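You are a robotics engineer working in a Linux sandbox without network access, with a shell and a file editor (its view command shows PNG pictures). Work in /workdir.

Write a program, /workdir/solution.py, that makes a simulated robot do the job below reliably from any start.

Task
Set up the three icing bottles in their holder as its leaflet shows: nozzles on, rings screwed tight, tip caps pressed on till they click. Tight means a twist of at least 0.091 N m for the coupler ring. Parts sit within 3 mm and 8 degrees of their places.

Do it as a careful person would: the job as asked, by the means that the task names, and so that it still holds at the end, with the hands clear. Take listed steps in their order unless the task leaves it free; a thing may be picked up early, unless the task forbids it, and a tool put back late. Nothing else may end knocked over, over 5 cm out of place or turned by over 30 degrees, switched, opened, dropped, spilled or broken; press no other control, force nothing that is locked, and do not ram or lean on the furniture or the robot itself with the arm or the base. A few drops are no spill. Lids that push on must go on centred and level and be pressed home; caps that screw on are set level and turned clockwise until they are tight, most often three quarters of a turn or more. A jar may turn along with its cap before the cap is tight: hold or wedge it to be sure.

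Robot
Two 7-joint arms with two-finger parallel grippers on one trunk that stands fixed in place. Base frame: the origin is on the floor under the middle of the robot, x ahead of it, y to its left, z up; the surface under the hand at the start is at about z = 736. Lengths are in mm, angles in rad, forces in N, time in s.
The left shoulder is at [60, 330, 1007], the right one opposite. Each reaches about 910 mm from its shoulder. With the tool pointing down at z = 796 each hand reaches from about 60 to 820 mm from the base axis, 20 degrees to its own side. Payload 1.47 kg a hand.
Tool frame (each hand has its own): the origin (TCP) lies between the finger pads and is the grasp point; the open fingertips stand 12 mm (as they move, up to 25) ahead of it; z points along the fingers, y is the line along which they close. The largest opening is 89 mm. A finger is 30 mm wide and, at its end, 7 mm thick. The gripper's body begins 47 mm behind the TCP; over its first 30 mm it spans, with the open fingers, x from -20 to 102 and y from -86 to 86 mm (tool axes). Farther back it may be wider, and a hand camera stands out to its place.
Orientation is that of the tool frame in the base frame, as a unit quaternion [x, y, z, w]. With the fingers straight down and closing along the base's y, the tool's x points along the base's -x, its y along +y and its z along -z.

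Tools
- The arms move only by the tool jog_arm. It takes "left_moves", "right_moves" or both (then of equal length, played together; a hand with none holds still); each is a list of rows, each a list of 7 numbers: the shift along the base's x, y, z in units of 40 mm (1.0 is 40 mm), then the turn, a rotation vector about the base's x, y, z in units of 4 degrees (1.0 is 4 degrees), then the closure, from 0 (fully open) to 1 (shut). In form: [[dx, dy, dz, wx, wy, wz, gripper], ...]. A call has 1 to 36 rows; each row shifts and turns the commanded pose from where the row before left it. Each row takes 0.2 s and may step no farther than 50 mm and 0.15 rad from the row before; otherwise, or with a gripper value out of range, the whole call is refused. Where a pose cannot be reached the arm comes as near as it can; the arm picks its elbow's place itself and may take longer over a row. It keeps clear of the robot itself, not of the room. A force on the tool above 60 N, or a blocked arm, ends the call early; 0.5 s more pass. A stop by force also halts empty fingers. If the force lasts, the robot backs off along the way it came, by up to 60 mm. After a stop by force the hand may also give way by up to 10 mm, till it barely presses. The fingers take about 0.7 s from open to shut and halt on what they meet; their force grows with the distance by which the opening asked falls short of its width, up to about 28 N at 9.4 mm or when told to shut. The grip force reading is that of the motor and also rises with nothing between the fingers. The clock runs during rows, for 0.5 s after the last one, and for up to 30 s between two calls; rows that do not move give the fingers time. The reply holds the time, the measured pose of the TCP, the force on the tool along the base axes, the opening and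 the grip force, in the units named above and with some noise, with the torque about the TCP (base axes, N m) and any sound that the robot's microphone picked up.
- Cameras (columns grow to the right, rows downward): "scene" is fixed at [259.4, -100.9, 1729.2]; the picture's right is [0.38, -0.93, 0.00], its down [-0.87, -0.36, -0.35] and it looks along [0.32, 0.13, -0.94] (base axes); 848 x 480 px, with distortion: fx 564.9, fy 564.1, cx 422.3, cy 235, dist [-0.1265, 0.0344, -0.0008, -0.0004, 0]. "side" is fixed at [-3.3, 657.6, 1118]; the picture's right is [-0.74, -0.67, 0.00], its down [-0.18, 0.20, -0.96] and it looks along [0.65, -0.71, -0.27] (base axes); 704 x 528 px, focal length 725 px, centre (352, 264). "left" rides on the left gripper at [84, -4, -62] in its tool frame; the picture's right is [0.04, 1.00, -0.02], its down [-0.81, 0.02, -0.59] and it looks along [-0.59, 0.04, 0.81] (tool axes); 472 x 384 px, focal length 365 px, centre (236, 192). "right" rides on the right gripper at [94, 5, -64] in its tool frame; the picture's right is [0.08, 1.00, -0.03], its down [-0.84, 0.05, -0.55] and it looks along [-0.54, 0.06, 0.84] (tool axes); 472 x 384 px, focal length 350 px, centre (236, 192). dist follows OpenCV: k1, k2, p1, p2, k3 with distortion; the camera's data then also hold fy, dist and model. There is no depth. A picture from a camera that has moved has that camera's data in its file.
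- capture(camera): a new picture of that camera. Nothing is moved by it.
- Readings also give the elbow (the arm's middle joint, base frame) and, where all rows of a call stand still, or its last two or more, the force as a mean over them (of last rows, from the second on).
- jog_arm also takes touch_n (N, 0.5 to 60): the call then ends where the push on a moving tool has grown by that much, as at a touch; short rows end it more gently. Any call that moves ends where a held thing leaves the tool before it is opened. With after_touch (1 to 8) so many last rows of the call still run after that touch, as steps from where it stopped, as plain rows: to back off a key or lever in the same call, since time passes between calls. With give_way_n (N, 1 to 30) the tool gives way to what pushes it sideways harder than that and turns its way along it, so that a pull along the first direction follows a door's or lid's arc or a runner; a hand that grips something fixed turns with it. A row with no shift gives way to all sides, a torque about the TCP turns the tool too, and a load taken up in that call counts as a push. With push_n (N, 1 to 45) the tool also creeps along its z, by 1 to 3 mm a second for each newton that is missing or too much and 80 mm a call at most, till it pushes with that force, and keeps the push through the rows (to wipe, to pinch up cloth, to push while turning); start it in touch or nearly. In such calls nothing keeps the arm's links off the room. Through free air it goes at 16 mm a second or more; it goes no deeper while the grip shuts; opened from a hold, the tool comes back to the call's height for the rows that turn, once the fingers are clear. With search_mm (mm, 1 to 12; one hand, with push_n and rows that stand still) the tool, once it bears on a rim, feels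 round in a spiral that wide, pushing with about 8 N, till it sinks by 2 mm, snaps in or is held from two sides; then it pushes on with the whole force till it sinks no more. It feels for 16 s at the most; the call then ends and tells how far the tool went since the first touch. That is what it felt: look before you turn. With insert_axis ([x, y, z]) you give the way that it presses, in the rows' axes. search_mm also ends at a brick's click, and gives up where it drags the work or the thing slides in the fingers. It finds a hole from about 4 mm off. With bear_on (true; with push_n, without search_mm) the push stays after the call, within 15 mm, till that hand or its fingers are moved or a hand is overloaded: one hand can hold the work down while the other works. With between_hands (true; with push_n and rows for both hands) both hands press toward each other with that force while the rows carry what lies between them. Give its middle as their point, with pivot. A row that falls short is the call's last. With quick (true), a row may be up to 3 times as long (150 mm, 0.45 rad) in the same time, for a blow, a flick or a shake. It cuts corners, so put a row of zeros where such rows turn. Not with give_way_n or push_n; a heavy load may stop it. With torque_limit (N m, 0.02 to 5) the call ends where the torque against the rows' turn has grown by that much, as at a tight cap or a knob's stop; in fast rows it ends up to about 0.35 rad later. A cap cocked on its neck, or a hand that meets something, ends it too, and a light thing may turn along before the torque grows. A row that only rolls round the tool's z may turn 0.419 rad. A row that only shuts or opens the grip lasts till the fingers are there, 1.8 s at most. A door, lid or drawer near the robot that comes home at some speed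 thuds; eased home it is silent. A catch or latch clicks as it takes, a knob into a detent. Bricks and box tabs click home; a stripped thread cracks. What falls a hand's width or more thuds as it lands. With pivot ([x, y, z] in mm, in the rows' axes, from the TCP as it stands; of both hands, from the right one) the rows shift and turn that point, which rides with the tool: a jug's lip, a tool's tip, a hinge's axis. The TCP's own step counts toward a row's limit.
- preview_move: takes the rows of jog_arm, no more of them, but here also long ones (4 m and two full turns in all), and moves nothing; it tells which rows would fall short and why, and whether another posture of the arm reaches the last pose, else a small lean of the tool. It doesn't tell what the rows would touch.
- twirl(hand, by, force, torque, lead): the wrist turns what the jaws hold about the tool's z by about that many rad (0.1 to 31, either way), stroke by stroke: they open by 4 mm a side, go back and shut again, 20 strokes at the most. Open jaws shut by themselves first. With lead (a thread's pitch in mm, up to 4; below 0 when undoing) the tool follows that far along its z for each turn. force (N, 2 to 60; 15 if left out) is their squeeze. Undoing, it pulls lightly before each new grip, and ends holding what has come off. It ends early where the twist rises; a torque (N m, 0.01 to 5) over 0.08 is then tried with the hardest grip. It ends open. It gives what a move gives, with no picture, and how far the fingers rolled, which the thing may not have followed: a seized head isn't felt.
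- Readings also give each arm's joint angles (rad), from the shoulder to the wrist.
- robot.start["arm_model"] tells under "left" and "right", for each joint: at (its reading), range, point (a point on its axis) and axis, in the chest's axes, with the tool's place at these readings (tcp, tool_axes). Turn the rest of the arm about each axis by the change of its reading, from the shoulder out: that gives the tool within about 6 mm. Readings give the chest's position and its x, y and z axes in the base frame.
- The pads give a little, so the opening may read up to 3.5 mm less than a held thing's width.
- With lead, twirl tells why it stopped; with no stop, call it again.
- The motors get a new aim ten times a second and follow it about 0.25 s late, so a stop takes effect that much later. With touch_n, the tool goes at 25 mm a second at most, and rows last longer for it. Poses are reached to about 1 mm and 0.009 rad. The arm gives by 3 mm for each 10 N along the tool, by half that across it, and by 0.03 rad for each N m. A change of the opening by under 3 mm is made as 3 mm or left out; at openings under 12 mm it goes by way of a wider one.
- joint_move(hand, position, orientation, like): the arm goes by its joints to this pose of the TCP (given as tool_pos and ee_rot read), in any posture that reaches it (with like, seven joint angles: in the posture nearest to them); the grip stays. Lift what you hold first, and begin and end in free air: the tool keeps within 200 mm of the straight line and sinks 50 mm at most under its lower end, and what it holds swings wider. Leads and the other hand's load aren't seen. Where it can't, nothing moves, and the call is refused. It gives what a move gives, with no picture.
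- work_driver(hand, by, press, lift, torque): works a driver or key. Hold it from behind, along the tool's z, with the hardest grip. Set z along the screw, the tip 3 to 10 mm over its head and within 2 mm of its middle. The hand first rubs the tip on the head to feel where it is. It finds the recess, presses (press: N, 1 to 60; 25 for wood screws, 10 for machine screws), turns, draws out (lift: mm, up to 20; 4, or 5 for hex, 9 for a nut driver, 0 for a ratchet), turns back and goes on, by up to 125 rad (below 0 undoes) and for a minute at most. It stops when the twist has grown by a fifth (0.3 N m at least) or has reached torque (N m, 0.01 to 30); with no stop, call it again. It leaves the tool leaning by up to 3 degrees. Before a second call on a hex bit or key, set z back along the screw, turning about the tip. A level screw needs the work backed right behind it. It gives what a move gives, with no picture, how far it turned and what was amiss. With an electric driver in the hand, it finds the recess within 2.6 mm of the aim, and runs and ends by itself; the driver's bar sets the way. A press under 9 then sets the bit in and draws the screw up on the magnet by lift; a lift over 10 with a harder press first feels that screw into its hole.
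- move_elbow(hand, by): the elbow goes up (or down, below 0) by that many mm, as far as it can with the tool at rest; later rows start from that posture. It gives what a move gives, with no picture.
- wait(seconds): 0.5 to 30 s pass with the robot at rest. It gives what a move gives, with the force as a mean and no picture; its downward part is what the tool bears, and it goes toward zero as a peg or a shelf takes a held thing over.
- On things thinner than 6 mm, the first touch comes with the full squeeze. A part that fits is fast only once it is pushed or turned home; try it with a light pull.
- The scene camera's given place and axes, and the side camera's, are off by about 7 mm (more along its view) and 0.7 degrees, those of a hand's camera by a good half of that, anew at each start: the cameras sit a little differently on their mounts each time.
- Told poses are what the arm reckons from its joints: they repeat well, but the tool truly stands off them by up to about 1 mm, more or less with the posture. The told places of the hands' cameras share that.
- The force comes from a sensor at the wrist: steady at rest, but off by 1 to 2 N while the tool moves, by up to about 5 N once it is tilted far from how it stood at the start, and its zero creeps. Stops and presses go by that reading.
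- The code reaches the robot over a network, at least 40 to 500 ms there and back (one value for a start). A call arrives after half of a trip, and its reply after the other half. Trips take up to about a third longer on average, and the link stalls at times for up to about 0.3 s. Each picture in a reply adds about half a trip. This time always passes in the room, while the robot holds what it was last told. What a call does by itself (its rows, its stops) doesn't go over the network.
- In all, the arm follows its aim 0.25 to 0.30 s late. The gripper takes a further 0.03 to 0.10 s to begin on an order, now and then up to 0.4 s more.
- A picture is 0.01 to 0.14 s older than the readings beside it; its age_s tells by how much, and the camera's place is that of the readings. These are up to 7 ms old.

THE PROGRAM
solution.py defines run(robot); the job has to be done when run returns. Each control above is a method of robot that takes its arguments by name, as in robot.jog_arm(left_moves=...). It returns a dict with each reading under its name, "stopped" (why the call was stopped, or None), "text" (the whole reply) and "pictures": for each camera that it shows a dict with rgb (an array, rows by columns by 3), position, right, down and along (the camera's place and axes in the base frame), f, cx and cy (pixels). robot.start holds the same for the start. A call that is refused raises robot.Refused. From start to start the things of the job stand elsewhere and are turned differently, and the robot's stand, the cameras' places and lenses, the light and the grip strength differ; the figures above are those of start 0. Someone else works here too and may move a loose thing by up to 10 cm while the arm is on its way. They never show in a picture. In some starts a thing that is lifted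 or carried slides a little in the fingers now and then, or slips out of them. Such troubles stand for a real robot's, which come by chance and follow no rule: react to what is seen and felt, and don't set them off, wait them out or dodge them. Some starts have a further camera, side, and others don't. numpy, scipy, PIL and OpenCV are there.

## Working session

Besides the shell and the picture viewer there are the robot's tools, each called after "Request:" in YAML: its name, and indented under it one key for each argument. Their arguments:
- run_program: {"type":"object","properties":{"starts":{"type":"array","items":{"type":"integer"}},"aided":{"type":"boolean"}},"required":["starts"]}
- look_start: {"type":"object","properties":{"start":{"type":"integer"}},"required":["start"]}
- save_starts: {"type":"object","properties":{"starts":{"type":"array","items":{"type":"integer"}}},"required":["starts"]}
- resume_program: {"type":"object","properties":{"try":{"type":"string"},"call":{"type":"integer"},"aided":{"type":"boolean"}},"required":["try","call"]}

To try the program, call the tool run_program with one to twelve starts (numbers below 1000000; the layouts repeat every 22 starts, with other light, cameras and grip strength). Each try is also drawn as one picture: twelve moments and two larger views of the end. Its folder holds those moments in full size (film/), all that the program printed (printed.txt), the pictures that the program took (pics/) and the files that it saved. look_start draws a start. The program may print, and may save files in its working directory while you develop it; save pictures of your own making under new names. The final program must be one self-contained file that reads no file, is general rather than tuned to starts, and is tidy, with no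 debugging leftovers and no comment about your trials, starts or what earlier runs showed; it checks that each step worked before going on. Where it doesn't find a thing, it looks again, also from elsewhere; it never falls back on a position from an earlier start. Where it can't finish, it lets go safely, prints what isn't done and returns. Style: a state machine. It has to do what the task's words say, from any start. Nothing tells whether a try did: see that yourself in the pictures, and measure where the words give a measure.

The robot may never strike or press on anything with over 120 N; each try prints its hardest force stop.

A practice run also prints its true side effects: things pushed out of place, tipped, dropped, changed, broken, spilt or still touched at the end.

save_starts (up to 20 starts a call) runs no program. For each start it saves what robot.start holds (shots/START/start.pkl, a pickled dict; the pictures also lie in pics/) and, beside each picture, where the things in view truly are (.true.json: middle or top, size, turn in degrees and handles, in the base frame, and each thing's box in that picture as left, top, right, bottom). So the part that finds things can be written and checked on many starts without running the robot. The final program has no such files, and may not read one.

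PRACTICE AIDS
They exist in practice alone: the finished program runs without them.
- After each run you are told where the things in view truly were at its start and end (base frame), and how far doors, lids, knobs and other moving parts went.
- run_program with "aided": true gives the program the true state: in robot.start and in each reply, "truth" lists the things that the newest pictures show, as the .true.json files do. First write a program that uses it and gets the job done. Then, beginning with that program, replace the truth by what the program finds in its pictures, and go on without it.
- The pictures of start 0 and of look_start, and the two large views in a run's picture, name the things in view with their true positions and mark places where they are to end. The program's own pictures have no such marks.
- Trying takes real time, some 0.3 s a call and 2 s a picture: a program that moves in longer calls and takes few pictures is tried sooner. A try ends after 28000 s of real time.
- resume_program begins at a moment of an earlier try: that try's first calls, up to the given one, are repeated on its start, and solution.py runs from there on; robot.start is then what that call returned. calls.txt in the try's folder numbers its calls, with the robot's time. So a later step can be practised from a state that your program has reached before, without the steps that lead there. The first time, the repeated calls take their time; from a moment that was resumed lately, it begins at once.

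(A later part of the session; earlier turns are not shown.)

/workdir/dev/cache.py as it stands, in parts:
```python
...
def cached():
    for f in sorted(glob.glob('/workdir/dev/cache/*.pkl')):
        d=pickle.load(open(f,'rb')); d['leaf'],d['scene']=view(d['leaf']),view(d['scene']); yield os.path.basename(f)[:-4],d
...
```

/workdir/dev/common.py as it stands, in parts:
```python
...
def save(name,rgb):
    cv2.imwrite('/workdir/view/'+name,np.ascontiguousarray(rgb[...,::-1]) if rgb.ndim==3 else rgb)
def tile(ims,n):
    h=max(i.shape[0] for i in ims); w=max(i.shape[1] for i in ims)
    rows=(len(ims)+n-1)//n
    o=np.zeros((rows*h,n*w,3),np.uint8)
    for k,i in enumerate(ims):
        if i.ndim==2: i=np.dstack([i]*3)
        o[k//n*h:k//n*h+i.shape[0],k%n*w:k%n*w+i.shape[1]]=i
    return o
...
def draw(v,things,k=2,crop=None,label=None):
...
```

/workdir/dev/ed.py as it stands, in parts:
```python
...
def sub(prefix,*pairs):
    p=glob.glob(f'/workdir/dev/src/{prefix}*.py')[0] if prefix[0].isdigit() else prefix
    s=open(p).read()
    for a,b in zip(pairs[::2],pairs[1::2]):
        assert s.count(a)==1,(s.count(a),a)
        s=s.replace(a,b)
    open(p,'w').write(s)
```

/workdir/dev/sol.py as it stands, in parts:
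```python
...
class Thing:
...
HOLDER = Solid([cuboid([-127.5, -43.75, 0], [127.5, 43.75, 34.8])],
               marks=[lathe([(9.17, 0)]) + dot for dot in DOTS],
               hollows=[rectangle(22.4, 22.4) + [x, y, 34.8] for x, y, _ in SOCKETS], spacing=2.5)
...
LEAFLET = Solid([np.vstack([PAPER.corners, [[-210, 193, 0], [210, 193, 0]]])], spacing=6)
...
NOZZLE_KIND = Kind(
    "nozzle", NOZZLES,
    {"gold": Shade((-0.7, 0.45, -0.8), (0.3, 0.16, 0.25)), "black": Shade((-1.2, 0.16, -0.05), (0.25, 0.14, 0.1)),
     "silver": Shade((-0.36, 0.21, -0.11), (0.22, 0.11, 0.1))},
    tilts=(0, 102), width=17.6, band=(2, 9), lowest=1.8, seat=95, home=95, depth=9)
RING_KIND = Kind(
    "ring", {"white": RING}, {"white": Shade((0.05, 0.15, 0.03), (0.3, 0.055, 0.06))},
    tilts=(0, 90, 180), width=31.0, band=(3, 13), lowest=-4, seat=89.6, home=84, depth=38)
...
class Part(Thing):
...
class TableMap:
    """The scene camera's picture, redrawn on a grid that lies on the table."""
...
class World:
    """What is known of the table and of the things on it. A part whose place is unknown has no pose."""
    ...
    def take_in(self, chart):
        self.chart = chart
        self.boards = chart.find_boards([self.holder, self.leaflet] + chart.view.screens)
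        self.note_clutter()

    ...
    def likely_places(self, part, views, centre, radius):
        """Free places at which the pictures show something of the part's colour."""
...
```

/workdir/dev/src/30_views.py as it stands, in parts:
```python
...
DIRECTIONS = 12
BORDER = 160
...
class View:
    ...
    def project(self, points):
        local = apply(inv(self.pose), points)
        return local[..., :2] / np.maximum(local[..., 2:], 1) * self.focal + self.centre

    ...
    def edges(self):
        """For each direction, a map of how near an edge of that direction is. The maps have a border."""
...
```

```bash
cd /workdir/dev && cat src/70_job.py
```

```text
# ---------------------------------------------------------------------------------------------
# The job
# ---------------------------------------------------------------------------------------------

STACK = (BOTTLE_KIND, NOZZLE_KIND, RING_KIND, CAP_KIND)
SNUG, TIGHT, FIRM = 0.08, 0.12, 0.18  # twists in N m: at which to slow down, which is enough, and at which to stop
PITCH = 3.2
HARDEST_PRESS = 44
ON_FOOT = freedom((4, 4, 1.5), (0, 0, 4))
SLIDING = freedom((4, 4, 0), (0, 0, 4))


class Stage(IntEnum):
    BOTTLE = 0
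    NOZZLE = 1
    RING = 2
    SCREW = 3
    CAP = 4
    CLICK = 5
    DONE = 6


@dataclass(eq=False)
class Socket:
    """One place in the holder: what belongs there, and how far it has got."""
    number: int
    colours: dict
    stack: list = field(default_factory=list)
    stage: Stage = Stage.BOTTLE
    turned: float = 0.0
    inspected: bool = False
    setbacks: Counter = field(default_factory=Counter)

    def __str__(self):
        lack = ("is not in the holder", "has no nozzle", "has no ring", "has a loose ring", "has no cap",
                "has a cap that has not clicked", "is complete")
        return f"the {self.colours[BOTTLE_KIND]} bottle {lack[self.stage]}"

    def pop(self):
        self.stage = (Stage.BOTTLE, Stage.NOZZLE, Stage.RING, Stage.CAP)[len(self.stack) - 1]
        return self.stack.pop()


class Job:
    """The state machine. Each state is a method that returns the next state, or None at the end."""

    def __init__(self, robot):
        self.robot = robot
        self.hands = [Hand(robot, side) for side in ("left", "right")]
        self.hand = self.hands[0]      # the hand at work; the other one is at its rest
        self.scene = Camera()
        self.lookout = None            # the hand that takes the overviews, if the scene camera is of no use
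        self.world = self.planner = self.dots = None
        self.sockets, self.socket = [], None
        self.plan, self.holding = None, False
        self.clues, self.given_up = [], []
        self.holder_lost = False
        self.setbacks = 0

    def run(self):
        state = self.overview
        while state:
            try:
                state = state()
            except Setback as setback:
                print(f"{state.__name__}: {setback}")
                self.setbacks += 1
                if self.socket:
                    self.socket.setbacks[self.socket.stage] += 1
                state = self.recover if self.world and self.setbacks < (30 if self.sockets else 5) else self.finish

    # ----- states: getting to know the table

    def overview(self):
        for hand in self.hands:
            hand.grip(WIDEST)
        for self.lookout in (None, *self.hands):
            for hand in self.hands:
                hand.swing_to(hand.rest)
            chart = TableMap(self.wide_view(), USUAL_TABLE)
            (holder_score, holder), (paper_score, paper) = chart.find_holder(), chart.find_leaflet()
            if holder_score > 0.4 and paper_score > 0.25:
                self.world = World(holder, replace(paper, solid=LEAFLET))
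                self.world.take_in(chart)
                self.planner = Planner(self.hands, self.world)
                return self.calibrate
        raise Setback("the holder or the leaflet was not found")

    def calibrate(self):
        """Each hand learns how its camera sits from its own fingers and from three views of the holder."""
        world, holders = self.world, []
        ways = freedom((20, 20, 20), (0, 0, 5), growth=[[0.05] * 3], mount=(5, 0.5))
        for hand in self.hands[::-1]:
            target = apply(world.holder.frame, [0, 0, DOTS[0, 2]])
            views = [self.view_of(target, self.slant(hand, target, outward, sideways), [hand], spin, (length, 330))
                     for outward, sideways, spin, length in ((5, -25, -45, 280), (25, 0, 0, 230), (5, 25, 45, 280))]
            guess = holders[0] if holders else track(world.holder, views, ON_FOOT, reach=30)[1]
            holder = fit(guess, views, ways, (30, 20, 14, 9, 6, 4, 3, 2, 1.5, 1.5))
            if min(support(holder, [view]) for view in views) < 0.45 or not near(holder.pose, guess.pose, 25, 3):
                hand.camera.mount = np.eye(4)
                raise Setback("the holder is not where the overview showed it")
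            bare = world.chart.points[world.chart.depth(world.chart.bare) > 30]
            hand.camera.table = np.median(np.vstack([tint(v.colours(bare[v.shows(bare, v.screens)])) for v in views]), axis=0)
            holders.append(holder)
        world.holder = replace(holder, pose=moved(holder.pose, difference(holder.pose, holders[0].pose) / 2, holder.foot),
                               size=(holder.size + holders[0].size) / 2)
        self.dots = dot_colours(holder, views)
        if not self.lookout:
            fit(world.holder, [world.chart.view], freedom(mount=(8, 0.7)), (14, 12, 9, 6, 4, 3, 2))
        chart = TableMap(world.chart.view, world.table)
        world.leaflet.pose = (chart.find_leaflet()[1] or world.leaflet).pose
        world.take_in(chart)
        return self.read

    def read(self):
        """Reads from the leaflet which bottle, nozzle and cap belong to each of the holder's dots."""
        world = self.world
        sheet = world.leaflet.pose @ SHEET
        for sideways, downward in ((0, 0.3), (0.5, 0.6), (-0.5, 0.6)):
            direction = unit(sheet[:3, :3] @ [sideways, 0, -1] - downward * UP)
            view = self.view_of(apply(sheet, [-22, 105, 0]), direction, self.hands, 150, (270, 320, 380))
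            legend = read_leaflet(world.leaflet, view)
            if legend:
                legend[RING_KIND] = ("white",) * 3
                columns = [legend[HOLDER].index(dot) for dot in self.dots]
                self.sockets = [Socket(k, {kind: legend[kind][column] for kind in STACK}) for k, column in enumerate(columns)]
                world.parts = [Part(kind.solids[colour], None, world.holder.size, kind, colour)
                               for kind in (BOTTLE_KIND, CAP_KIND, RING_KIND, NOZZLE_KIND) for colour in sorted(legend[kind])]
                return self.search
        raise Setback("the leaflet could not be read")

    def search(self):
        """Finds the parts whose place is unknown: where they were lost, where an overview hints, and then all over."""
        world = self.world
        for places, thorough in ((self.clues, False), (self.hinted_places(), False), (self.clues, True),
                                 (self.hinted_places(), True), (lattice([400, -550], [800, 550], 220), False)):
            for place in places:
                centre = np.append(place[:2], world.table)
                with suppress(NoView):
                    views = self.stereo(centre + 15 * UP, 60 * thorough)
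                    world.boards = [fit(board, views, BOARD_WAYS, (7, 5, 3, 2), world.blockers([])) for board in world.boards]
                    for part in self.missing():
                        tilts = part.kind.tilts + ODD_TILTS * thorough
                        world.search(part, views, world.likely_places(part, views, centre, 220), tilts)
                if not self.missing():
                    break
            if not self.missing():
                break
        for part in self.missing():
            print(f"search: the {part} was not found")
            self.given_up.append(part)
        self.clues = []
        world.note_clutter()
        return self.choose

    def study(self):
        """Looks closely, from three sides, at a part that may not stand upright."""
        part = self.doubtful()[0]
        hand = min(self.hands, key=lambda hand: distance(part.middle, hand.chain.shoulder))
        outward, views = bearing(part.middle - hand.chain.shoulder), []
        for spin in np.sort(wrap(bearing(-part.axis) - outward + np.array([0, 120, 240]))):
            direction = apply(turn(z=outward + spin) @ turn(y=40), -UP)
            ranges = np.array([170, 210, 260]) + 1.5 * part.solid.radius
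            with suppress(NoView):
                views.append(self.view_of(part.middle, direction, [hand], spin, ranges, height=50))
        views = [view for view in views if view.shows(part.corners, self.world.blockers([part])).mean() > 0.5]
        place = np.append(part.middle[:2], self.world.ground(part.middle[None]))
        if len(views) > 1 and not any(self.world.search(part, views, [place], tilts) for tilts in (part.kind.tilts, ODD_TILTS)):
            self.forget(part)
            raise Setback(f"the {part} is not where it seemed to be")
        part.doubtful = False
        return self.choose

    def relocate(self):
        """Finds the holder again after it has been moved."""
        world = self.world
        self.park()
        chart = TableMap(self.wide_view(), world.table)
        world.move_holder(chart.find_holder(world.holder)[1] or world.holder, self.stacked())
        views = self.stereo(world.holder.middle)
        score, holder = track(world.holder, views, SLIDING, world.blockers([world.holder]), reach=25)
        if score < 0.4:
            raise Setback("the holder was not found again")
        world.move_holder(holder, self.stacked())
        world.take_in(chart)
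        self.holder_lost = False
        return self.choose

    # ----- states: bringing a part to its place

    def choose(self):
        """Takes the leaflet's steps in their order, and within a step the part that is best done now."""
        self.socket = None
        if self.holder_lost:
            return self.relocate
        if self.missing() or self.doubtful():
            return self.search if self.missing() else self.study
        due = [socket for socket in self.sockets if socket.stage < Stage.DONE and socket.setbacks[socket.stage] < 9]
        for socket in due:
            if socket.stage in (Stage.SCREW, Stage.CLICK):
                self.socket = socket
                return self.screw if socket.stage == Stage.SCREW else self.click
        pairs = [(socket, part) for socket in due for part in self.world.located(but=self.stacked())
                 if part.kind is STACK[len(socket.stack)] and part.colour == socket.colours[part.kind]]
        if not pairs:
            return self.inspect
        pairs = [(socket, part) for socket, part in pairs if socket.stage == min(other.stage for other, _ in pairs)]
        plans = [(socket, self.planner.direct(part, self.goal(socket), self.below(socket))) for socket, part in pairs]
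        if not all(plan for _, plan in plans):
            stuck = [pair for pair in pairs if not any(plan and plan.part is pair[1] for _, plan in plans)]
            plans += [(socket, self.planner.indirect(part)) for socket, part in stuck]
        if not any(plan for _, plan in plans):
            self.socket, part = pairs[0]
            self.forget(part)
            raise Setback(f"the {part} can't be taken as it lies")
        self.socket, self.plan = max((pair for pair in plans if pair[1]), key=lambda pair: pair[1].urgency)
        return self.take

    def take(self):
        plan, part = self.plan, self.plan.part
        hand = self.use(plan.hand)
        hand.grip(plan.opening)
        Space(hand, self.world, plan.opening).travel(approach(part, part.pose @ inv(plan.hold))[0])
        ways = freedom((4, 4, 2), (8, 8, 0)) if 6 < part.tilt < 45 else ON_FOOT
        views = []
        for number in (1, 2):
            views.append(hand.look())
            score, found = track(part, views, ways, self.world.blockers([part]), reach=8 if number == 1 else 2)
            if score < 0.33 or distance(found.middle, part.middle) > 6:
                self.forget(part)
                raise Setback(f"the {part} is not where it was")
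            part.pose = found.pose
            goal = approach(part, part.pose @ inv(plan.hold))[number]
            if hand.feel(goal, 5, goal[:3, 2]):
                if number == 1 or distance(hand.tool[:3, 3], goal[:3, 3]) > 3:
                    self.forget(part)
                    raise Setback(f"the fingers met something on their way to the {part}")
                hand.rise(2.5)
        hand.grip(0)
        if not self.grips(part):
            self.forget(part)
            raise Setback(f"the fingers closed to {hand.opening:.0f} mm, which is not the width of the {part}")
        self.holding = True
        plan.hold = shift(*(inv(hand.tool) @ goal)[:3, 3] * [1, 0, 1]) @ plan.hold
        if hand.rise(45) or not self.grips(part):
            raise Setback(f"the {part} did not come up")
        return self.put_on if plan.stopover is None else self.put_aside

    def put_aside(self):
        """Puts the held part on the table, to be taken again with another grip."""
        plan, hand = self.plan, self.hand
        view = hand.look()
        if self.grips(plan.part):
            plan.hold = find_load(plan.load, view)[1].pose
        stopover = self.planner.set_aside([plan], (0, 90, 102, 114, 180))
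        if stopover is None:
            raise Setback(f"there is no place to put the {plan.part} down")
        tool = stopover.stopover @ inv(plan.hold)
        self.carry(shift(z=40) @ tool)
        hand.feel(shift(z=-50) @ tool, 4)
        self.let_go()
        plan.part.pose = stopover.stopover
        self.forget(plan.part)
        self.socket.setbacks[self.socket.stage] += 1
        hand.move(hand.tool @ shift(z=-40))
        hand.rise(70)
        return self.choose

    def put_on(self):
        plan, hand, socket, part = self.plan, self.hand, self.socket, self.plan.part
        spin, views = self.hover(), []
        for number in range(3):
            views.append(hand.look())
            slid = self.find_load(views[-1])
            self.find_base(socket, views[-2:])
            if slid:
                spin = self.hover()
            _, above, seat = delivery(plan.load, self.goal(socket) @ spin)
            if number == 2 or near(hand.tool, above, 4, 3):
                break
            hand.move(above)
        hand.heard = ""
        touched = hand.feel(shift(z=-12) @ seat, 4)
        if hand.tool[2, 3] > seat[2, 3] + 3 and self.grips(part) and (part.kind is BOTTLE_KIND or plan.setbacks):
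            hand.feel_round()
        short = hand.tool[2, 3] - seat[2, 3]
        if not self.grips(part) or not touched or short > (8 if part.kind is BOTTLE_KIND else 3):
            raise Setback(f"the {part} did not go into its seat ({short:+.0f} mm)")
        if part.kind is CAP_KIND:
            self.press()
        high, above, _ = delivery(plan.load, hand.tool @ plan.hold)
        self.let_go()
        self.note_seated()
        hand.move(above)
        hand.move(high)
        return self.check

    def check(self):
        """Makes sure that the socket's top part sits in its place. Looks again from elsewhere before it doubts that."""
        socket, part = self.socket, self.socket.stack[-1]
        for again in (False, True):
            views = self.stereo(part.middle) if again else [self.hand.look()]
            if again:
                self.find_base(socket, views)
            score, found = track(part, views, freedom((3, 3, 1 + 3 * again), (4, 4, 3)), self.world.blockers([part]), 4)
            if score > 0.33 and distance(found.middle, part.middle) < 4 and found.tilt < 7:
                return self.choose
        socket.pop()
        if score > 0.5:
            part.pose = found.pose
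        else:
            self.forget(part)
        raise Setback(f"the {part} does not sit in its place")

    # ----- states: making a part fast

    def screw(self):
        socket, ring = self.socket, self.socket.stack[-1]
        hand, first, sweep = self.planner.strokes(ring, socket.stack)
        if hand is None:
            raise Setback("no hand can turn the ring")
        first = shift(*-ring.foot) @ first
        opening = RING_KIND.width * self.world.scale + PLAY
        self.use(hand).grip(opening)
        Space(hand, self.world, opening).travel(shift(*ring.foot) @ first @ shift(z=-70))
        self.find_base(socket, [hand.look()])
        if hand.feel(shift(*ring.foot) @ first, 5, first[:3, 2]):
            raise Setback("the fingers met something on their way to the ring")
        home = socket.stack[0].foot[2] + RING_KIND.home * self.world.scale
        snug = False
        for _ in range(40):
            angle, pace, limit = (min(sweep, 40), 2, FIRM) if snug else (min(sweep, 280), 8, SNUG)
            stopped, twist = self.stroke(angle, pace, limit)
            ring.pose = shift(z=home + max(5.6 - PITCH * socket.turned / 360, 0) - ring.foot[2]) @ ring.pose
            if snug and (stopped or twist > TIGHT):
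                if socket.turned > 200 or socket.setbacks[Stage.SCREW] > 2:
                    break
                self.stroke(-min(self.rolled(first), 120), 6, 2 * FIRM)
                raise Setback("the ring jammed before it was down")
            if socket.turned > 1500 + 300 * socket.setbacks[Stage.SCREW]:
                raise Setback("the ring turns on without getting tight")
            hand.grip(opening)
            snug, back = stopped, self.rolled(first)
            if not snug or sweep - back < 40:
                change = difference(hand.tool, shift(*ring.foot) @ turn(z=-back) @ first) + [0, 0, 0, 0, 0, back]
                count = int(abs(back) / 8) + 1
                hand.jog([change / count] * count)
        else:
            raise Setback("the ring turns too stiffly")
        hand.grip(opening)
        ring.pose = shift(z=home - ring.foot[2]) @ ring.pose
        socket.stage = Stage.CAP
        hand.move(hand.tool @ shift(z=-70))
        return self.check

    def click(self):
        """Presses the cap home with the shut fingertips."""
        socket, cap = self.socket, self.socket.stack[-1]
        hand, tool = self.planner.poke(cap)
        if hand is None:
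            raise Setback("no hand can press the cap")
        tool = shift(*-cap.foot) @ tool
        self.use(hand).grip(0)
        Space(hand, self.world, 0).travel(shift(*cap.foot) @ shift(z=25) @ tool @ shift(z=-30))
        self.find_base(socket, [hand.look()])
        hand.heard = ""
        if hand.feel(shift(*cap.foot) @ shift(z=-9) @ tool, 4):
            self.press()
        if not self.clicked():
            socket.setbacks[Stage.CLICK] += 2
            raise Setback(f"the {cap} did not click")
        socket.stage = Stage.DONE
        hand.move(hand.aim)
        return self.check

    # ----- states: when something has gone wrong, and the end

    def recover(self):
        hand, plan = self.hand, self.plan
        hand.mishaps.append(hand.aim)
        if not self.holding:
            if hand.closure == 1:
                hand.grip(hand.opening + PLAY)
                hand.jog(hand.steps([hand.tool @ shift(z=-30)], 20))
            hand.rise(np.clip(self.world.table + 190 - hand.tool[2, 3], 0, 70))
            return self.choose if self.sockets else self.overview
        plan.setbacks += 1
        plan.part.pose = hand.tool @ plan.hold
        hand.rise(np.clip(self.world.table + 150 - plan.part.foot[2], 0, 50))
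        if hand.opening < 4:
            self.let_go()
            if distance(plan.part.foot[:2], self.goal(self.socket)[:2, 3]) < 10:
                self.note_seated()
                return self.check
            self.forget(plan.part)
            return self.choose
        if plan.setbacks > 6:
            return self.finish
        if self.grips(plan.part) and plan.stopover is None and plan.setbacks < 2 and not self.holder_lost:
            return self.put_on
        if not self.grips(plan.part) and plan.setbacks == 1:
            plan.hold = inv(hand.tool) @ shift(z=-0.8 * plan.part.solid.middle[2]) @ hand.tool @ plan.hold
        return self.put_aside

    def inspect(self):
        """Looks over the finished bottles once more."""
        for socket in self.sockets:
            if socket.stage == Stage.DONE and not socket.inspected:
                self.socket, socket.inspected = socket, True
                target = socket.stack[-1].middle
                self.view_of(target, self.slant(self.hand, target, 10, 35), self.hands, 70, (230, 280, 340))
                return self.check
        return self.finish

    def finish(self):
        try:
            if self.holding:
                self.hand.feel(shift(z=self.world.table - self.hand.tool[2, 3]) @ self.hand.tool, 4)
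                self.let_go()
                self.hand.rise(90)
            if self.world:
                self.park()
        except Setback as setback:
            print(f"finish: {setback}")
        undone = [str(socket) for socket in self.sockets if socket.stage != Stage.DONE]
        if undone or not self.sockets:
            print("Not done: " + ("; ".join(undone) or "no bottle has been set up") + ".")
        else:
            print("Done: the three bottles stand in the holder with their nozzles, tight rings and clicked caps.")

    # ----- what is known

    def stacked(self):
        return [part for socket in self.sockets for part in socket.stack]

    def missing(self):
        return [part for part in self.world.parts if part.pose is None and part not in self.given_up]

    def doubtful(self):
        return [part for part in self.world.located() if part.doubtful]

    def forget(self, part):
        self.clues.append(part.middle)
        part.pose = None

    def below(self, socket):
        return socket.stack or [self.world.holder]

    def goal(self, socket):
        """The pose in which the socket's next part is to be set down."""
        if socket.stack:
            return socket.stack[0].pose @ shift(z=STACK[len(socket.stack)].seat * self.world.scale)
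        return self.world.holder.pose @ shift(*SOCKETS[socket.number] * self.world.scale)

    def note_seated(self):
        socket, part = self.socket, self.plan.part
        part.pose = self.goal(socket)
        socket.stack.append(part)
        socket.stage = Stage.DONE if part.kind is CAP_KIND and self.clicked() else Stage(socket.stage + 1)
        socket.turned, socket.inspected = 0, False

    # ----- looking

    def wide_view(self):
        """A view of the whole table. Both hands are at their rest before and after it."""
        if self.lookout:
            self.lookout.swing_to(shift(450, self.lookout.rest[1, 3] / 8, 1170) @ pointing(0, 50))
            view = self.lookout.look()
            self.lookout.swing_to(self.lookout.rest)
            return view
        view = View(self.scene, self.robot.capture(camera="scene")["pictures"]["scene"])
        view.screens += [hand.body().swollen(10) for hand in self.hands]
        return view

    @staticmethod
    def slant(hand, target, outward, sideways, around=0):
        return apply(turn(z=bearing(target - hand.chain.shoulder) + around) @ turn(x=sideways) @ turn(y=-outward), -UP)

    def view_of(self, target, direction, hands, spin, ranges, height=140):
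        options = [(*self.planner.viewpoint(hand, target, direction, spin, ranges, height), hand) for hand in hands]
        _, pose, hand = min(options, key=lambda option: option[0] + 10 * (option[2] is not self.hand))
        if pose is None:
            raise NoView("there is no pose to look from")
        Space(self.use(hand), self.world, hand.opening).travel(pose)
        hand.grip(WIDEST)
        return hand.look()

    def stereo(self, target, around=0):
        hand = min(self.hands, key=lambda hand: distance(target, hand.chain.shoulder) - 80 * (hand is self.hand))
        return [self.view_of(target, self.slant(hand, target, 8, sideways, around), [hand], 0, (310, 360, 420))
                for sideways in (24, -24)]

    def hinted_places(self):
        """Places around which a new overview shows something like the missing parts."""
        world = self.world
        self.park()
        view = self.wide_view()
        world.take_in(TableMap(view, world.table))
        hints = {part: world.likely_places(part, [view], world.holder.foot, 650)[:4] for part in self.missing()}
        while len(firsts := np.array([hints[part][0] for part in self.missing() if len(hints[part])])):
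            together = norm(firsts[:, None] - firsts, axis=2) < 150
            group = firsts[together[together.sum(1).argmax()]]
            centre = (group.min(0) + group.max(0)) / 2
            yield centre
            hints = {part: places[norm(places - centre, axis=1) > 110] for part, places in hints.items()}

    def find_load(self, view):
        """Notes how the held part sits in the fingers now. Tells whether it has slid."""
        plan = self.plan
        score, load = find_load(plan.load, view)
        if not self.grips(plan.part) or score < 0.2:
            raise Setback(f"the {plan.part} no longer sits in the fingers as it did")
        slid, plan.hold = not near(plan.hold, load.pose, 5, 6), load.pose
        view.screens.append(load.at(view.tool @ load.pose).swollen(1))
        return slid

    def find_base(self, socket, views):
        """Notes exactly where the socket, or the bottle in it, stands now."""
        base = self.below(socket)[0]
        others = self.world.blockers([base] + [self.plan.part] * self.holding)
        score, found = track(base, views, SLIDING, others)
        if score < 0.3 or support(found, views[-1:], others, hidden=0.05) < 0.25:
            self.holder_lost = True
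            raise Setback("the holder is not where it was")
        if socket.stack:
            for part in socket.stack[::-1]:
                part.pose = shift(*found.foot - base.foot) @ part.pose
        else:
            self.world.move_holder(found, self.stacked())

    # ----- moving

    def use(self, hand):
        if hand is not self.hand:
            self.park()
            self.hand = hand
        return hand

    def park(self):
        if not near(self.hand.tool, self.hand.rest, 10, 10):
            Space(self.hand, self.world, self.hand.opening).travel(self.hand.rest)

    def carry(self, goal):
        Space(self.hand, self.world, self.hand.opening, self.plan.load, [self.plan.part]).travel(goal)

    def hover(self):
        """Carries the held part to where its place can be seen. Gives how the part will be turned there."""
        plan, place = self.plan, self.goal(self.socket)
        goal = self.planner.place(plan, spins(plan.part, place), self.below(self.socket))[1]
        if goal is None or not plan.leaves_foot_free:
            raise Setback(f"the {plan.part} can't reach its place in this grip")
        self.carry(delivery(plan.load, goal)[0])
        return inv(place) @ goal

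    def grips(self, part):
        return self.hand.closure == 1 and -4.5 < self.hand.opening - part.kind.width * self.world.scale < 2.5

    def let_go(self):
        self.holding = False
        self.hand.grip(self.plan.opening)

    def rolled(self, start):
        """By how many degrees the hand stands turned clockwise from the start."""
        return (20 - difference(start, self.hand.tool)[5]) % 360 - 20

    def stroke(self, angle, pace, limit):
        """Grips the ring and turns it clockwise. Tells whether the twist reached the limit, and by how much it grew."""
        hand = self.hand
        hand.grip(0)
        if not self.grips(self.socket.stack[-1]):
            raise Setback("the ring is not between the fingers")
        start, twist, count = hand.tool, hand.twist, int(abs(angle) / pace) + 1
        stop = hand.jog([np.array([0, 0, -PITCH / 360, 0, 0, -1]) * angle / count] * count, torque_limit=limit)
        self.socket.turned += self.rolled(start) if angle > 0 else angle
        if stop and "torque" not in stop:
            raise Setback(stop)
        return bool(stop), hand.twist - twist

    def clicked(self):
        return "snap" in self.hand.heard or "click" in self.hand.heard

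    def press(self):
        """Pushes straight down, harder and harder, until a click is heard. Then it eases off."""
        hand = self.hand
        start, push, given = hand.tool, hand.push, STILL
        while not self.clicked() and hand.push - push < HARDEST_PRESS and given[2] > -48 and near(start, hand.tool, 9, 5):
            step = difference(hand.tool, start)
            step[2] = -4
            if hand.jog([step / 2] * 2):
                return
            given = given + step
        step = difference(hand.tool, start)
        hand.jog([-(given + [0, 0, step[2], 0, 0, 0]) / 4] * 4)


def run(robot):
    Job(robot).run()
```

```bash
cd /workdir/dev && cat debug.py build.py ed.py replay.py cache.py t_hint.py t_parts.py common.py hist.py
```

```text
# ======================= development only =======================
import pickle as _pickle, time as _time, traceback as _traceback, functools as _functools
np.set_printoptions(precision=1, suppress=True, linewidth=200)
_NAME = {'star': 'gold', 'writing': 'silver', 'leaf': 'black', 'coupler': 'white'}


class _Recorder:
    def __init__(self, robot, save=True):
        self.robot, self.Refused, self.start = robot, robot.Refused, robot.start
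        self.file = open('replies.pkl', 'wb') if save else None
        self.text = open('log.txt', 'w') if save else None
        self.count, self.now, self.truth, self.last = 0, 0.0, [], robot.start
        self.note('start', {}, robot.start)

    def note(self, name, arguments, reply):
        if isinstance(reply, dict):
            self.now = reply.get('time_s', self.now)
            if 'time_s' in reply:
                self.last = reply
            if reply.get('pictures') and 'truth' in reply:
                self.truth = reply['truth']
            if self.file:
                reply = dict(reply)
                reply['pictures'] = {c: dict(p, rgb=cv2.imencode('.png', p['rgb'], [cv2.IMWRITE_PNG_COMPRESSION, 1])[1]) for c, p in reply.get('pictures', {}).items()}
        if self.file:
            _pickle.dump((name, arguments, reply), self.file)
            self.file.flush()

    def __getattr__(self, name):
        def call(**arguments):
            try:
                reply = getattr(self.robot, name)(**arguments)
            except self.Refused as refusal:
                self.note(name, arguments, str(refusal))
                raise
            self.count += 1
            self.note(name, arguments, reply)
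            extra = [l for l in reply['text'].splitlines() if name != 'capture' and not l.startswith(('time_s', 'left', 'right', 'chest'))]
            extra = [l[:150] for l in extra if 'as much as was asked' not in l and 'by the amount asked' not in l]
            if extra:
                _log('  !', name, *extra)
            return reply
        return call


_R, CALLS = None, []


def _log(*words):
    _print(f'[{_R.now:.0f} #{_R.count}]', *words, flush=True, file=_R.text)


_print = print


def print(*words):
    _log('>>>', *words)
    if _R.text:
        _print(*words)


def _error(thing):
    if thing is None or not _R.truth:
        return ''
    if isinstance(thing, Part):
        c = [t for t in _R.truth if t['name'].endswith(thing.kind.name) and _NAME.get(t['name'].split()[0], t['name'].split()[0]) == thing.colour]
    else:
        c = [t for t in _R.truth if t['name'] == 'bottle holder']
    if not c:
        return 'no truth'
    t = min(c, key=lambda t: distance(t['centre'], thing.middle))
    return f"err {thing.middle - t['centre']} tilt {angle_between(thing.axis, UP):.0f}/{t['tilt']}"


def _trim():
    for call in CALLS[-40:-6]:
        for x in call[2]:
            for v in x if isinstance(x, list) else [x]:
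                if isinstance(v, View) and call[0] < _R.count - 4:
                    for key in ('edges', 'slopes', 'contrast', 'background', 'roundness'):
                        v.__dict__.pop(key, None)


def _hook():
    g = globals()

    def state(name):
        old = getattr(Job, name)

        @_functools.wraps(old)
        def new(self):
            t = _time.process_time()
            g['_JOB'] = self
            if name not in ('choose',):
                p = self.plan
                _log(name.upper(), *([p.part, p.hand.side, f'lean {p.lean} cost {p.cost:.0f} socket {self.socket.number}', 'stopover' * (p.stopover is not None)] if name == 'take' else []))
            try:
                return old(self)
            finally:
                if _time.process_time() - t > 6:
                    _log(f'  {name} cpu {_time.process_time() - t:.0f}')
                if name == 'calibrate':
                    _log('  holder', _error(self.world.holder), self.world.scale.round(3))
        setattr(Job, name, new)
    for name in STATES:
        state(name)

    def wrapped(owner, name, say):
        old = getattr(owner, name) if owner else g[name]

        @_functools.wraps(old)
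        def new(*a, **k):
            r = old(*a, **k)
            words = say(r, *a, **k)
            _trim()
            CALLS.append((_R.count, name, [replace(x) if isinstance(x, Thing) else list(x) if isinstance(x, list) else x for x in a], k, r, _R.truth)) if not _R.text else None
            if words:
                _log('  ' + words)
            return r
        setattr(owner, name, new) if owner else g.__setitem__(name, new)
    wrapped(None, 'track', lambda r, thing, *a, **k: r[1] is not None and f"track {thing if isinstance(thing, Part) else 'holder'} {r[0]:.2f} by {difference(thing.pose, r[1].pose)} {_error(r[1])}")
    wrapped(None, 'find_load', lambda r, load, view, *a: f"load {r[0]:.2f} by {difference(load.pose, r[1].pose)} {_error(r[1].at(view.tool @ r[1].pose))} open {view.opening}")
    wrapped(World, 'search', lambda r, w, part, views, *a: r and f"found {part} {support(part, views, w.blockers([part])):.2f} {_error(part)} {'doubtful' * part.doubtful}")
    wrapped(Job, 'press', lambda r, j: f'pressed {j.hand.heard}')
    wrapped(Job, 'stereo', lambda r, j, t, *a: f'stereo {t}')
    wrapped(Hand, 'feel', lambda r, h, goal, force, *a, **k: r and f"touch {force} left {difference(h.tool, goal)[:3]} F {np.array(h.reading[h.side + '_contact_force'])}")
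    wrapped(Hand, 'jog', lambda r, h, steps, *a, **k: 'torque_limit' in k and f"turn {np.sum(steps, 0)[5]:.0f} lim {k['torque_limit']} stop {bool(r)} z {h.tool[2, 3]} M {h.reading[h.side + '_moment']} F {h.reading[h.side + '_contact_force']} open {h.opening}")


STATES = [n for n in 'overview calibrate read search choose take put_aside put_on check screw click recover finish inspect relocate study'.split() if hasattr(Job, n)]
_hook()


def run(robot, save=True):
    global _R
    _R = _Recorder(robot, save)
    try:
        Job(_R).run()
    except Exception:
        if not save:
            raise
        print(_traceback.format_exc())
    _log('END cpu', round(_time.process_time()))
import glob,sys
src=''.join(open(f).read() for f in sorted(glob.glob('/workdir/dev/src/*.py'))).rstrip()+'\n'
open('/workdir/dev/sol.py','w').write(src)
if len(sys.argv)>1:
    extra=open('/workdir/dev/debug.py').read() if sys.argv[1]=='debug' else ''
    open('/workdir/solution.py','w').write(src+extra)
import glob
def sub(prefix,*pairs):
    p=glob.glob(f'/workdir/dev/src/{prefix}*.py')[0] if prefix[0].isdigit() else prefix
    s=open(p).read()
    for a,b in zip(pairs[::2],pairs[1::2]):
        assert s.count(a)==1,(s.count(a),a)
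        s=s.replace(a,b)
    open(p,'w').write(s)
"""python3 replay.py RUN [own]: replays a recorded try with the current source (or its own solution.py)."""
import pickle,sys,glob,types,cv2,numpy as np
class End(BaseException): pass
def folder(run): return glob.glob(f'/workdir/runs/{run}')[0]
def records(run):
    f=open(folder(run)+'/replies.pkl','rb'); out=[]
    while True:
        try: out.append(pickle.load(f))
        except Exception: return out
def unpack(r):
    if isinstance(r,dict):
        r=dict(r); r['pictures']={c:dict(p,rgb=cv2.imdecode(p['rgb'],1)) for c,p in r.get('pictures',{}).items()}
    return r
class Robot:
    class Refused(Exception): pass
    def __init__(s,run,until=10**9): s.R=records(run); s.start=unpack(s.R[0][2]); s.k=0; s.until=until
    def __getattr__(s,name):
        def call(**a):
            s.k+=1
            if s.k>=len(s.R) or s.k>s.until: raise End('end of record')
            n,b,r=s.R[s.k]
            if n!=name or set(a)!=set(b): raise End(f'diverged at {s.k}: {name} {list(a)} vs {n} {list(b)}')
            if isinstance(r,str): raise s.Refused(r)
            return unpack(r)
        return call
def module(run=None):
    src=open(folder(run)+'/solution.py').read() if run else open('/workdir/dev/sol.py').read()+open('/workdir/dev/debug.py').read()
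    open('/tmp/rsol.py','w').write(src); m=types.ModuleType('sol'); sys.modules['sol']=m
    exec(compile(src,'/tmp/rsol.py','exec'),m.__dict__); return m
def replay(run,until=10**9,own=False,quiet=False):
    import io,contextlib
    m=module(run if own else None); r=Robot(run,until)
    try:
        with contextlib.redirect_stdout(io.StringIO() if quiet else sys.stdout): m.run(r,save=False)
    except End as e:
        print(e); tb=e.__traceback__; m.frames={}
        while tb: m.frames[tb.tb_frame.f_code.co_name]=tb.tb_frame.f_locals; tb=tb.tb_next
    return m
if __name__=='__main__': replay(sys.argv[1],own=len(sys.argv)>2)
"""Collects, for recorded tries, the world after calibration with the leaflet view and the second scene picture."""
from replay import *; import os,io,contextlib
def collect(run):
    m=module(run); out={}
    def rl(leaflet,view): out['leaf']=view; return old(leaflet,view)
    old=m.read_leaflet; m.read_leaflet=rl
    def st(self,target): raise End()
    m.Job.stereo=st
    try:
        with contextlib.redirect_stdout(io.StringIO()): m.run(Robot(run),save=False)
    except End: pass
    W=m._JOB.world; pack=lambda v:dict({k:x for k,x in v.__dict__.items() if k in('tool','opening','focal','centre','told','image')},mount=v.camera.mount,table=v.camera.table)
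    T=[]
    for n,a,r in records(run)[:45]:
        for t in ([] if isinstance(r,str) else r.get('truth',[])):
            if not any(o['name']==t['name'] and np.abs(np.subtract(o['centre'],t['centre'])).max()<4 for o in T): T.append(t)
    pickle.dump(dict(holder=(W.holder.pose,W.holder.size),leaflet=W.leaflet.pose,leaf=pack(out['leaf']),scene=pack(W.chart.view),truth=T,start=unpack(records(run)[0][2]),dots=m._JOB.dots),open(f'/workdir/dev/cache/{run}.pkl','wb'))
def view(d):
    import sol
    v=object.__new__(sol.View); v.__dict__.update(d); v.camera=sol.Camera(d['mount'],d['table']); v.screens=[] if v.tool is None else sol.fingers(sol.FINGER_SHADE,v.tool,v.opening); return v
def cached():
    for f in sorted(glob.glob('/workdir/dev/cache/*.pkl')):
        d=pickle.load(open(f,'rb')); d['leaf'],d['scene']=view(d['leaf']),view(d['scene']); yield os.path.basename(f)[:-4],d
if __name__=='__main__':
    os.makedirs('cache',exist_ok=True)
    for r in sys.argv[1:]: collect(os.path.basename(r))
from cache import *; from common import *; from sol import *; from t_parts import NAME; import time
for name,d in cached():
    W=World(Thing(HOLDER,*d['holder']),Thing(LEAFLET,d['leaflet'])); v=d['scene']; t0=time.time(); W.take_in(TableMap(v,W.table)); o=[]
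    for k in STACK:
        for c in k.shades:
            p=Part(k.solids[c],None,W.holder.size,k,c); P=W.likely_places(p,[v],W.holder.foot,650)
            for t in d['truth']:
                if t['name'].endswith(k.name) and NAME.get(t['name'].split()[0],t['name'].split()[0])==c:
                    e=norm(P[:,:2]-t['centre'][:2],axis=1); o.append(str(e.argmin()) if len(e) and e.min()<40 else '-')
        o.append(' ')
    print(name,''.join(o),'%.1f'%(time.time()-t0))
from common import *; from sol import *; import time,sys
NAME={'star':'gold','writing':'silver','leaf':'black','coupler':'white'}
def setup(s):
    V,T=shots(s); m=TableMap(V[1],736.); H=[t for t in T if t['name']=='bottle holder'][0]
    h=Thing(HOLDER,shift(*H['centre'][:2],H['foot_top_z'][0])@turn(z=H['yaw']),np.ones(3)*H['size'][0]/255)
    for vs in (V[2:5],V[7:10]):
        h=fit(h,vs,freedom((20,20,20),(0,0,5),growth=[[.05]*3],mount=(5,.5)),(30,20,14,9,6,4,3,2,1.5,1.5))
        P=m.points[m.depth(m.bare)>25]
        vs[0].camera.table=np.median(np.vstack([tint(v.colours(P[v.shows(P,v.screens)])) for v in vs]),0)
    fit(h,[V[1]],freedom(mount=(8,.7)),(12,9,6,4,3,2))
    m=TableMap(V[1],h.foot[2]); l=replace(m.find_leaflet()[1],solid=LEAFLET); W=World(h,l); W.boards=m.find_boards([h,l])
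    W.parts=[Part(k.solids[c],None,h.size,k,c) for k in(BOTTLE_KIND,CAP_KIND,RING_KIND,RING_KIND,RING_KIND,NOZZLE_KIND) for c in k.shades]
    return V,T,W,m
def match(p,T):
    c=[t for t in T if t['name'].endswith(p.kind.name) and NAME.get(t['name'].split()[0],t['name'].split()[0])==p.colour]
    t=min(c,key=lambda t:distance(t['centre'],p.middle)); return p.middle-t['centre'],t
if __name__=='__main__':
  ims=[]
  ex=World.examine; log=[]
  def ex2(self,part,views,place):
    r=ex(self,part,views,place); log.append(r); return r
  World.examine=ex2
  for s in (list(map(int,sys.argv[1:])) or STARTS):
    V,T,W,m=setup(s); t0=time.time(); o=[]
    for vs in (V[5:7],V[10:12],V[12:14]):
        c=vs[0].onto(vs[0].centre,W.table)
        W.boards=[fit(b,vs,BOARD_WAYS,(9,6,4,2),W.things(but=W.boards)) for b in W.boards]
        for p in W.parts:
            if p.pose is None:
                log.clear(); ok=W.search(p,vs,c,230)
                fs=[r[0] for r in log if r[1] is not None and min(distance(r[1].middle,t['centre']) for t in T)>15]
                if max(fs,default=0)>.4: o.append(f'(false {p} {max(fs):.2f})')
                if ok:
                    e,t=match(p,T); sc=support(p,vs,W.blockers([p]))
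                    if p.kind is CAP_KIND or t['tilt']>5:
                        alt=[]
                        for tl in p.kind.tilts:
                            q=replace(p,kind=replace(p.kind,tilts=(tl,))); keep,p.pose=p.pose,None; c0=np.append(apply(keep,p.solid.middle)[:2],W.table); r=ex(W,q,vs,c0); p.pose=keep
                            if r[1] is not None and angle_between(r[1].axis,p.axis)>45: alt.append(r[0])
                        if sc-max(alt,default=0)<.15: o.append(f'<{p} {t["tilt"]} {sc:.2f} alt {max(alt):.2f}>')
                    if norm(e)>3.5 or abs(p.tilt-t['tilt'])>5 or sc<.68:
                        o.append(f'{p} {sc:.2f} {e.round(1)} tilt {p.tilt:.0f}/{t["tilt"]}')
                        r=75 if p.kind.square else 25; ims+=[draw(v,[p],1 if p.kind.square else 3,(p.middle,r),f'{s} {sc:.2f}') for v in vs]
    print(s,'%.1fs'%(time.time()-t0),'MISSING',[str(p) for p in W.parts if p.pose is None],'; '.join(o))
  save('a.png',tile(ims,12))
import pickle, json, glob, numpy as np, cv2
def load(s):
    return pickle.load(open(f'/workdir/shots/{s}/start.pkl','rb'))
def truth(s):
    out=[]
    for f in sorted(glob.glob(f'/workdir/shots/{s}/pics/*.true.json')):
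        for t in json.load(open(f))['things']:
            if not any(o['name']==t['name'] and o['centre']==t['centre'] for o in out): out.append(t)
    return out
def save(name,rgb):
    cv2.imwrite('/workdir/view/'+name,np.ascontiguousarray(rgb[...,::-1]) if rgb.ndim==3 else rgb)
def tile(ims,n):
    h=max(i.shape[0] for i in ims); w=max(i.shape[1] for i in ims)
    rows=(len(ims)+n-1)//n
    o=np.zeros((rows*h,n*w,3),np.uint8)
    for k,i in enumerate(ims):
        if i.ndim==2: i=np.dstack([i]*3)
        o[k//n*h:k//n*h+i.shape[0],k%n*w:k%n*w+i.shape[1]]=i
    return o
np.set_printoptions(precision=2, suppress=True, linewidth=200)
STARTS=(2,4,6,8,9,10,11,15,18,19,21,26)
def shots(s):
    import sol
    from scipy.spatial.transform import Rotation
    S=pickle.load(open(f'/workdir/runs/008_start{s}/shots.pkl' if isinstance(s,int) else f'/workdir/runs/{s}/shots.pkl','rb'))
    cams={c:sol.Camera() for c in('scene','left','right','side')}; V=[]; T=[]
    for c,r,l in S:
        for t in r.get('truth',[]):
            if not any(o['name']==t['name'] and np.abs(np.subtract(o['centre'],t['centre'])).max()<4 for o in T): T.append(t)
        if c=='start': V.append(None); continue
        if c in('scene','side'): V.append(sol.View(cams[c],r['pictures'][c])); continue
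        tool=sol.shift(*l[c+'_tool_pos']); tool[:3,:3]=Rotation.from_quat(l[c+'_ee_rot']).as_matrix()
        V.append(sol.View(cams[c],r['pictures'][c],tool,l[c+'_opening']))
    return V,T
def draw(v,things,k=2,crop=None,label=None):
    im=cv2.resize(np.clip(v.image,0,255).astype(np.uint8),None,fx=k,fy=k,interpolation=cv2.INTER_CUBIC)
    for t in things:
        P,_,_=v.lines(t,[] if t.solid is __import__('sol').FINGER else v.screens)
        for q in v.project(P): cv2.circle(im,tuple(np.round((q+.5)*k-.5).astype(int)),0 if k<3 else 1,(255,255,0),-1)
    if crop is not None:
        c,r=crop; q=np.round(v.project(np.array(c,float))*k).astype(int); r=int(r*k); im=cv2.getRectSubPix(im,(2*r,2*r),(float(q[0])-.5,float(q[1])-.5))
    if label: cv2.putText(im,label,(2,12),0,.45,(255,255,255),1)
    return im
"""Prints when things truly moved in a try."""
from replay import *
import sys
R=records(sys.argv[1]); seen={}; t=0
for k,(n,a,r) in enumerate(R):
    if not isinstance(r,dict): continue
    t=r.get('time_s',t)
    for o in r.get('truth',[]):
        if len(sys.argv)>2 and not any(w in o['name'] for w in sys.argv[2:]): continue
        v=np.array(o['centre']+[o.get('tilt',0)])
        if o['name']!='coupler ring' and (o['name'] not in seen or abs(v-seen[o['name']][0]).max()>1.5):
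            print(k,t,o['name'],v,o.get('yaw'),'last seen',seen.get(o['name'],[0,0])[1]); seen[o['name']]=[v,k]
        elif o['name'] in seen: seen[o['name']][1]=k
```

```bash
cd /workdir/dev && python3 - <<'E'
import ed
ed.sub('30','''        maps = [cv2.blur(edges[BORDER:-BORDER, BORDER:-BORDER], (self.window,) * 2) for edges in self.edges]
        return np.sort(maps, axis=0)[:DIRECTIONS * 2 // 3].mean(0).clip(0)''','''        maps = [cv2.boxFilter(edges[BORDER:-BORDER, BORDER:-BORDER], cv2.CV_32F, (self.window,) * 2) for edges in self.edges]
        return np.sort(maps, axis=0)[:DIRECTIONS * 2 // 3].mean(0) / 255''')
E
python3 build.py && python3 t_hint.py
```

```text
009_start0 000 010 --- 000  0.8
010_start1 000 030 --- 000  0.8
010_start11 100 00- 3-- 000  0.8
010_start18 000 01- --- 000  0.8
010_start2 000 2-- 3-- 100  0.8
010_start21 010 000 -4- 000  0.7
010_start26 000 00- --- 000  0.7
010_start3 010 0-- --- 000  0.7
010_start8 000 0-- --- 000  0.8
```

```bash
cd /workdir/dev && cat > t9.py <<'E'
from cache import *; from common import *; from sol import *; from t_parts import NAME
ims=[]
for name,d in list(cached())[:4]:
    W=World(Thing(HOLDER,*d['holder']),Thing(LEAFLET,d['leaflet'])); v=d['scene']; W.take_in(TableMap(v,W.table))
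    im=draw(v,[W.holder,W.leaflet]+W.boards,1)
    for q in v.project(W.chart.points[W.open_ground][::37]): cv2.circle(im,tuple(q.astype(int)),0,(0,255,0),-1)
    for k,c,col in((RING_KIND,'white',(255,0,0)),(NOZZLE_KIND,'silver',(0,0,255)),(NOZZLE_KIND,'black',(0,0,0))):
        p=Part(k.solids[c],None,W.holder.size,k,c); P=W.likely_places(p,[v],W.holder.foot,650)
        for q in v.project(P): cv2.circle(im,tuple(q.astype(int)),9,col,1)
    ims.append(im)
save('a.png',tile(ims,2))
E
python3 t9.py
```

```text
(no output)
```

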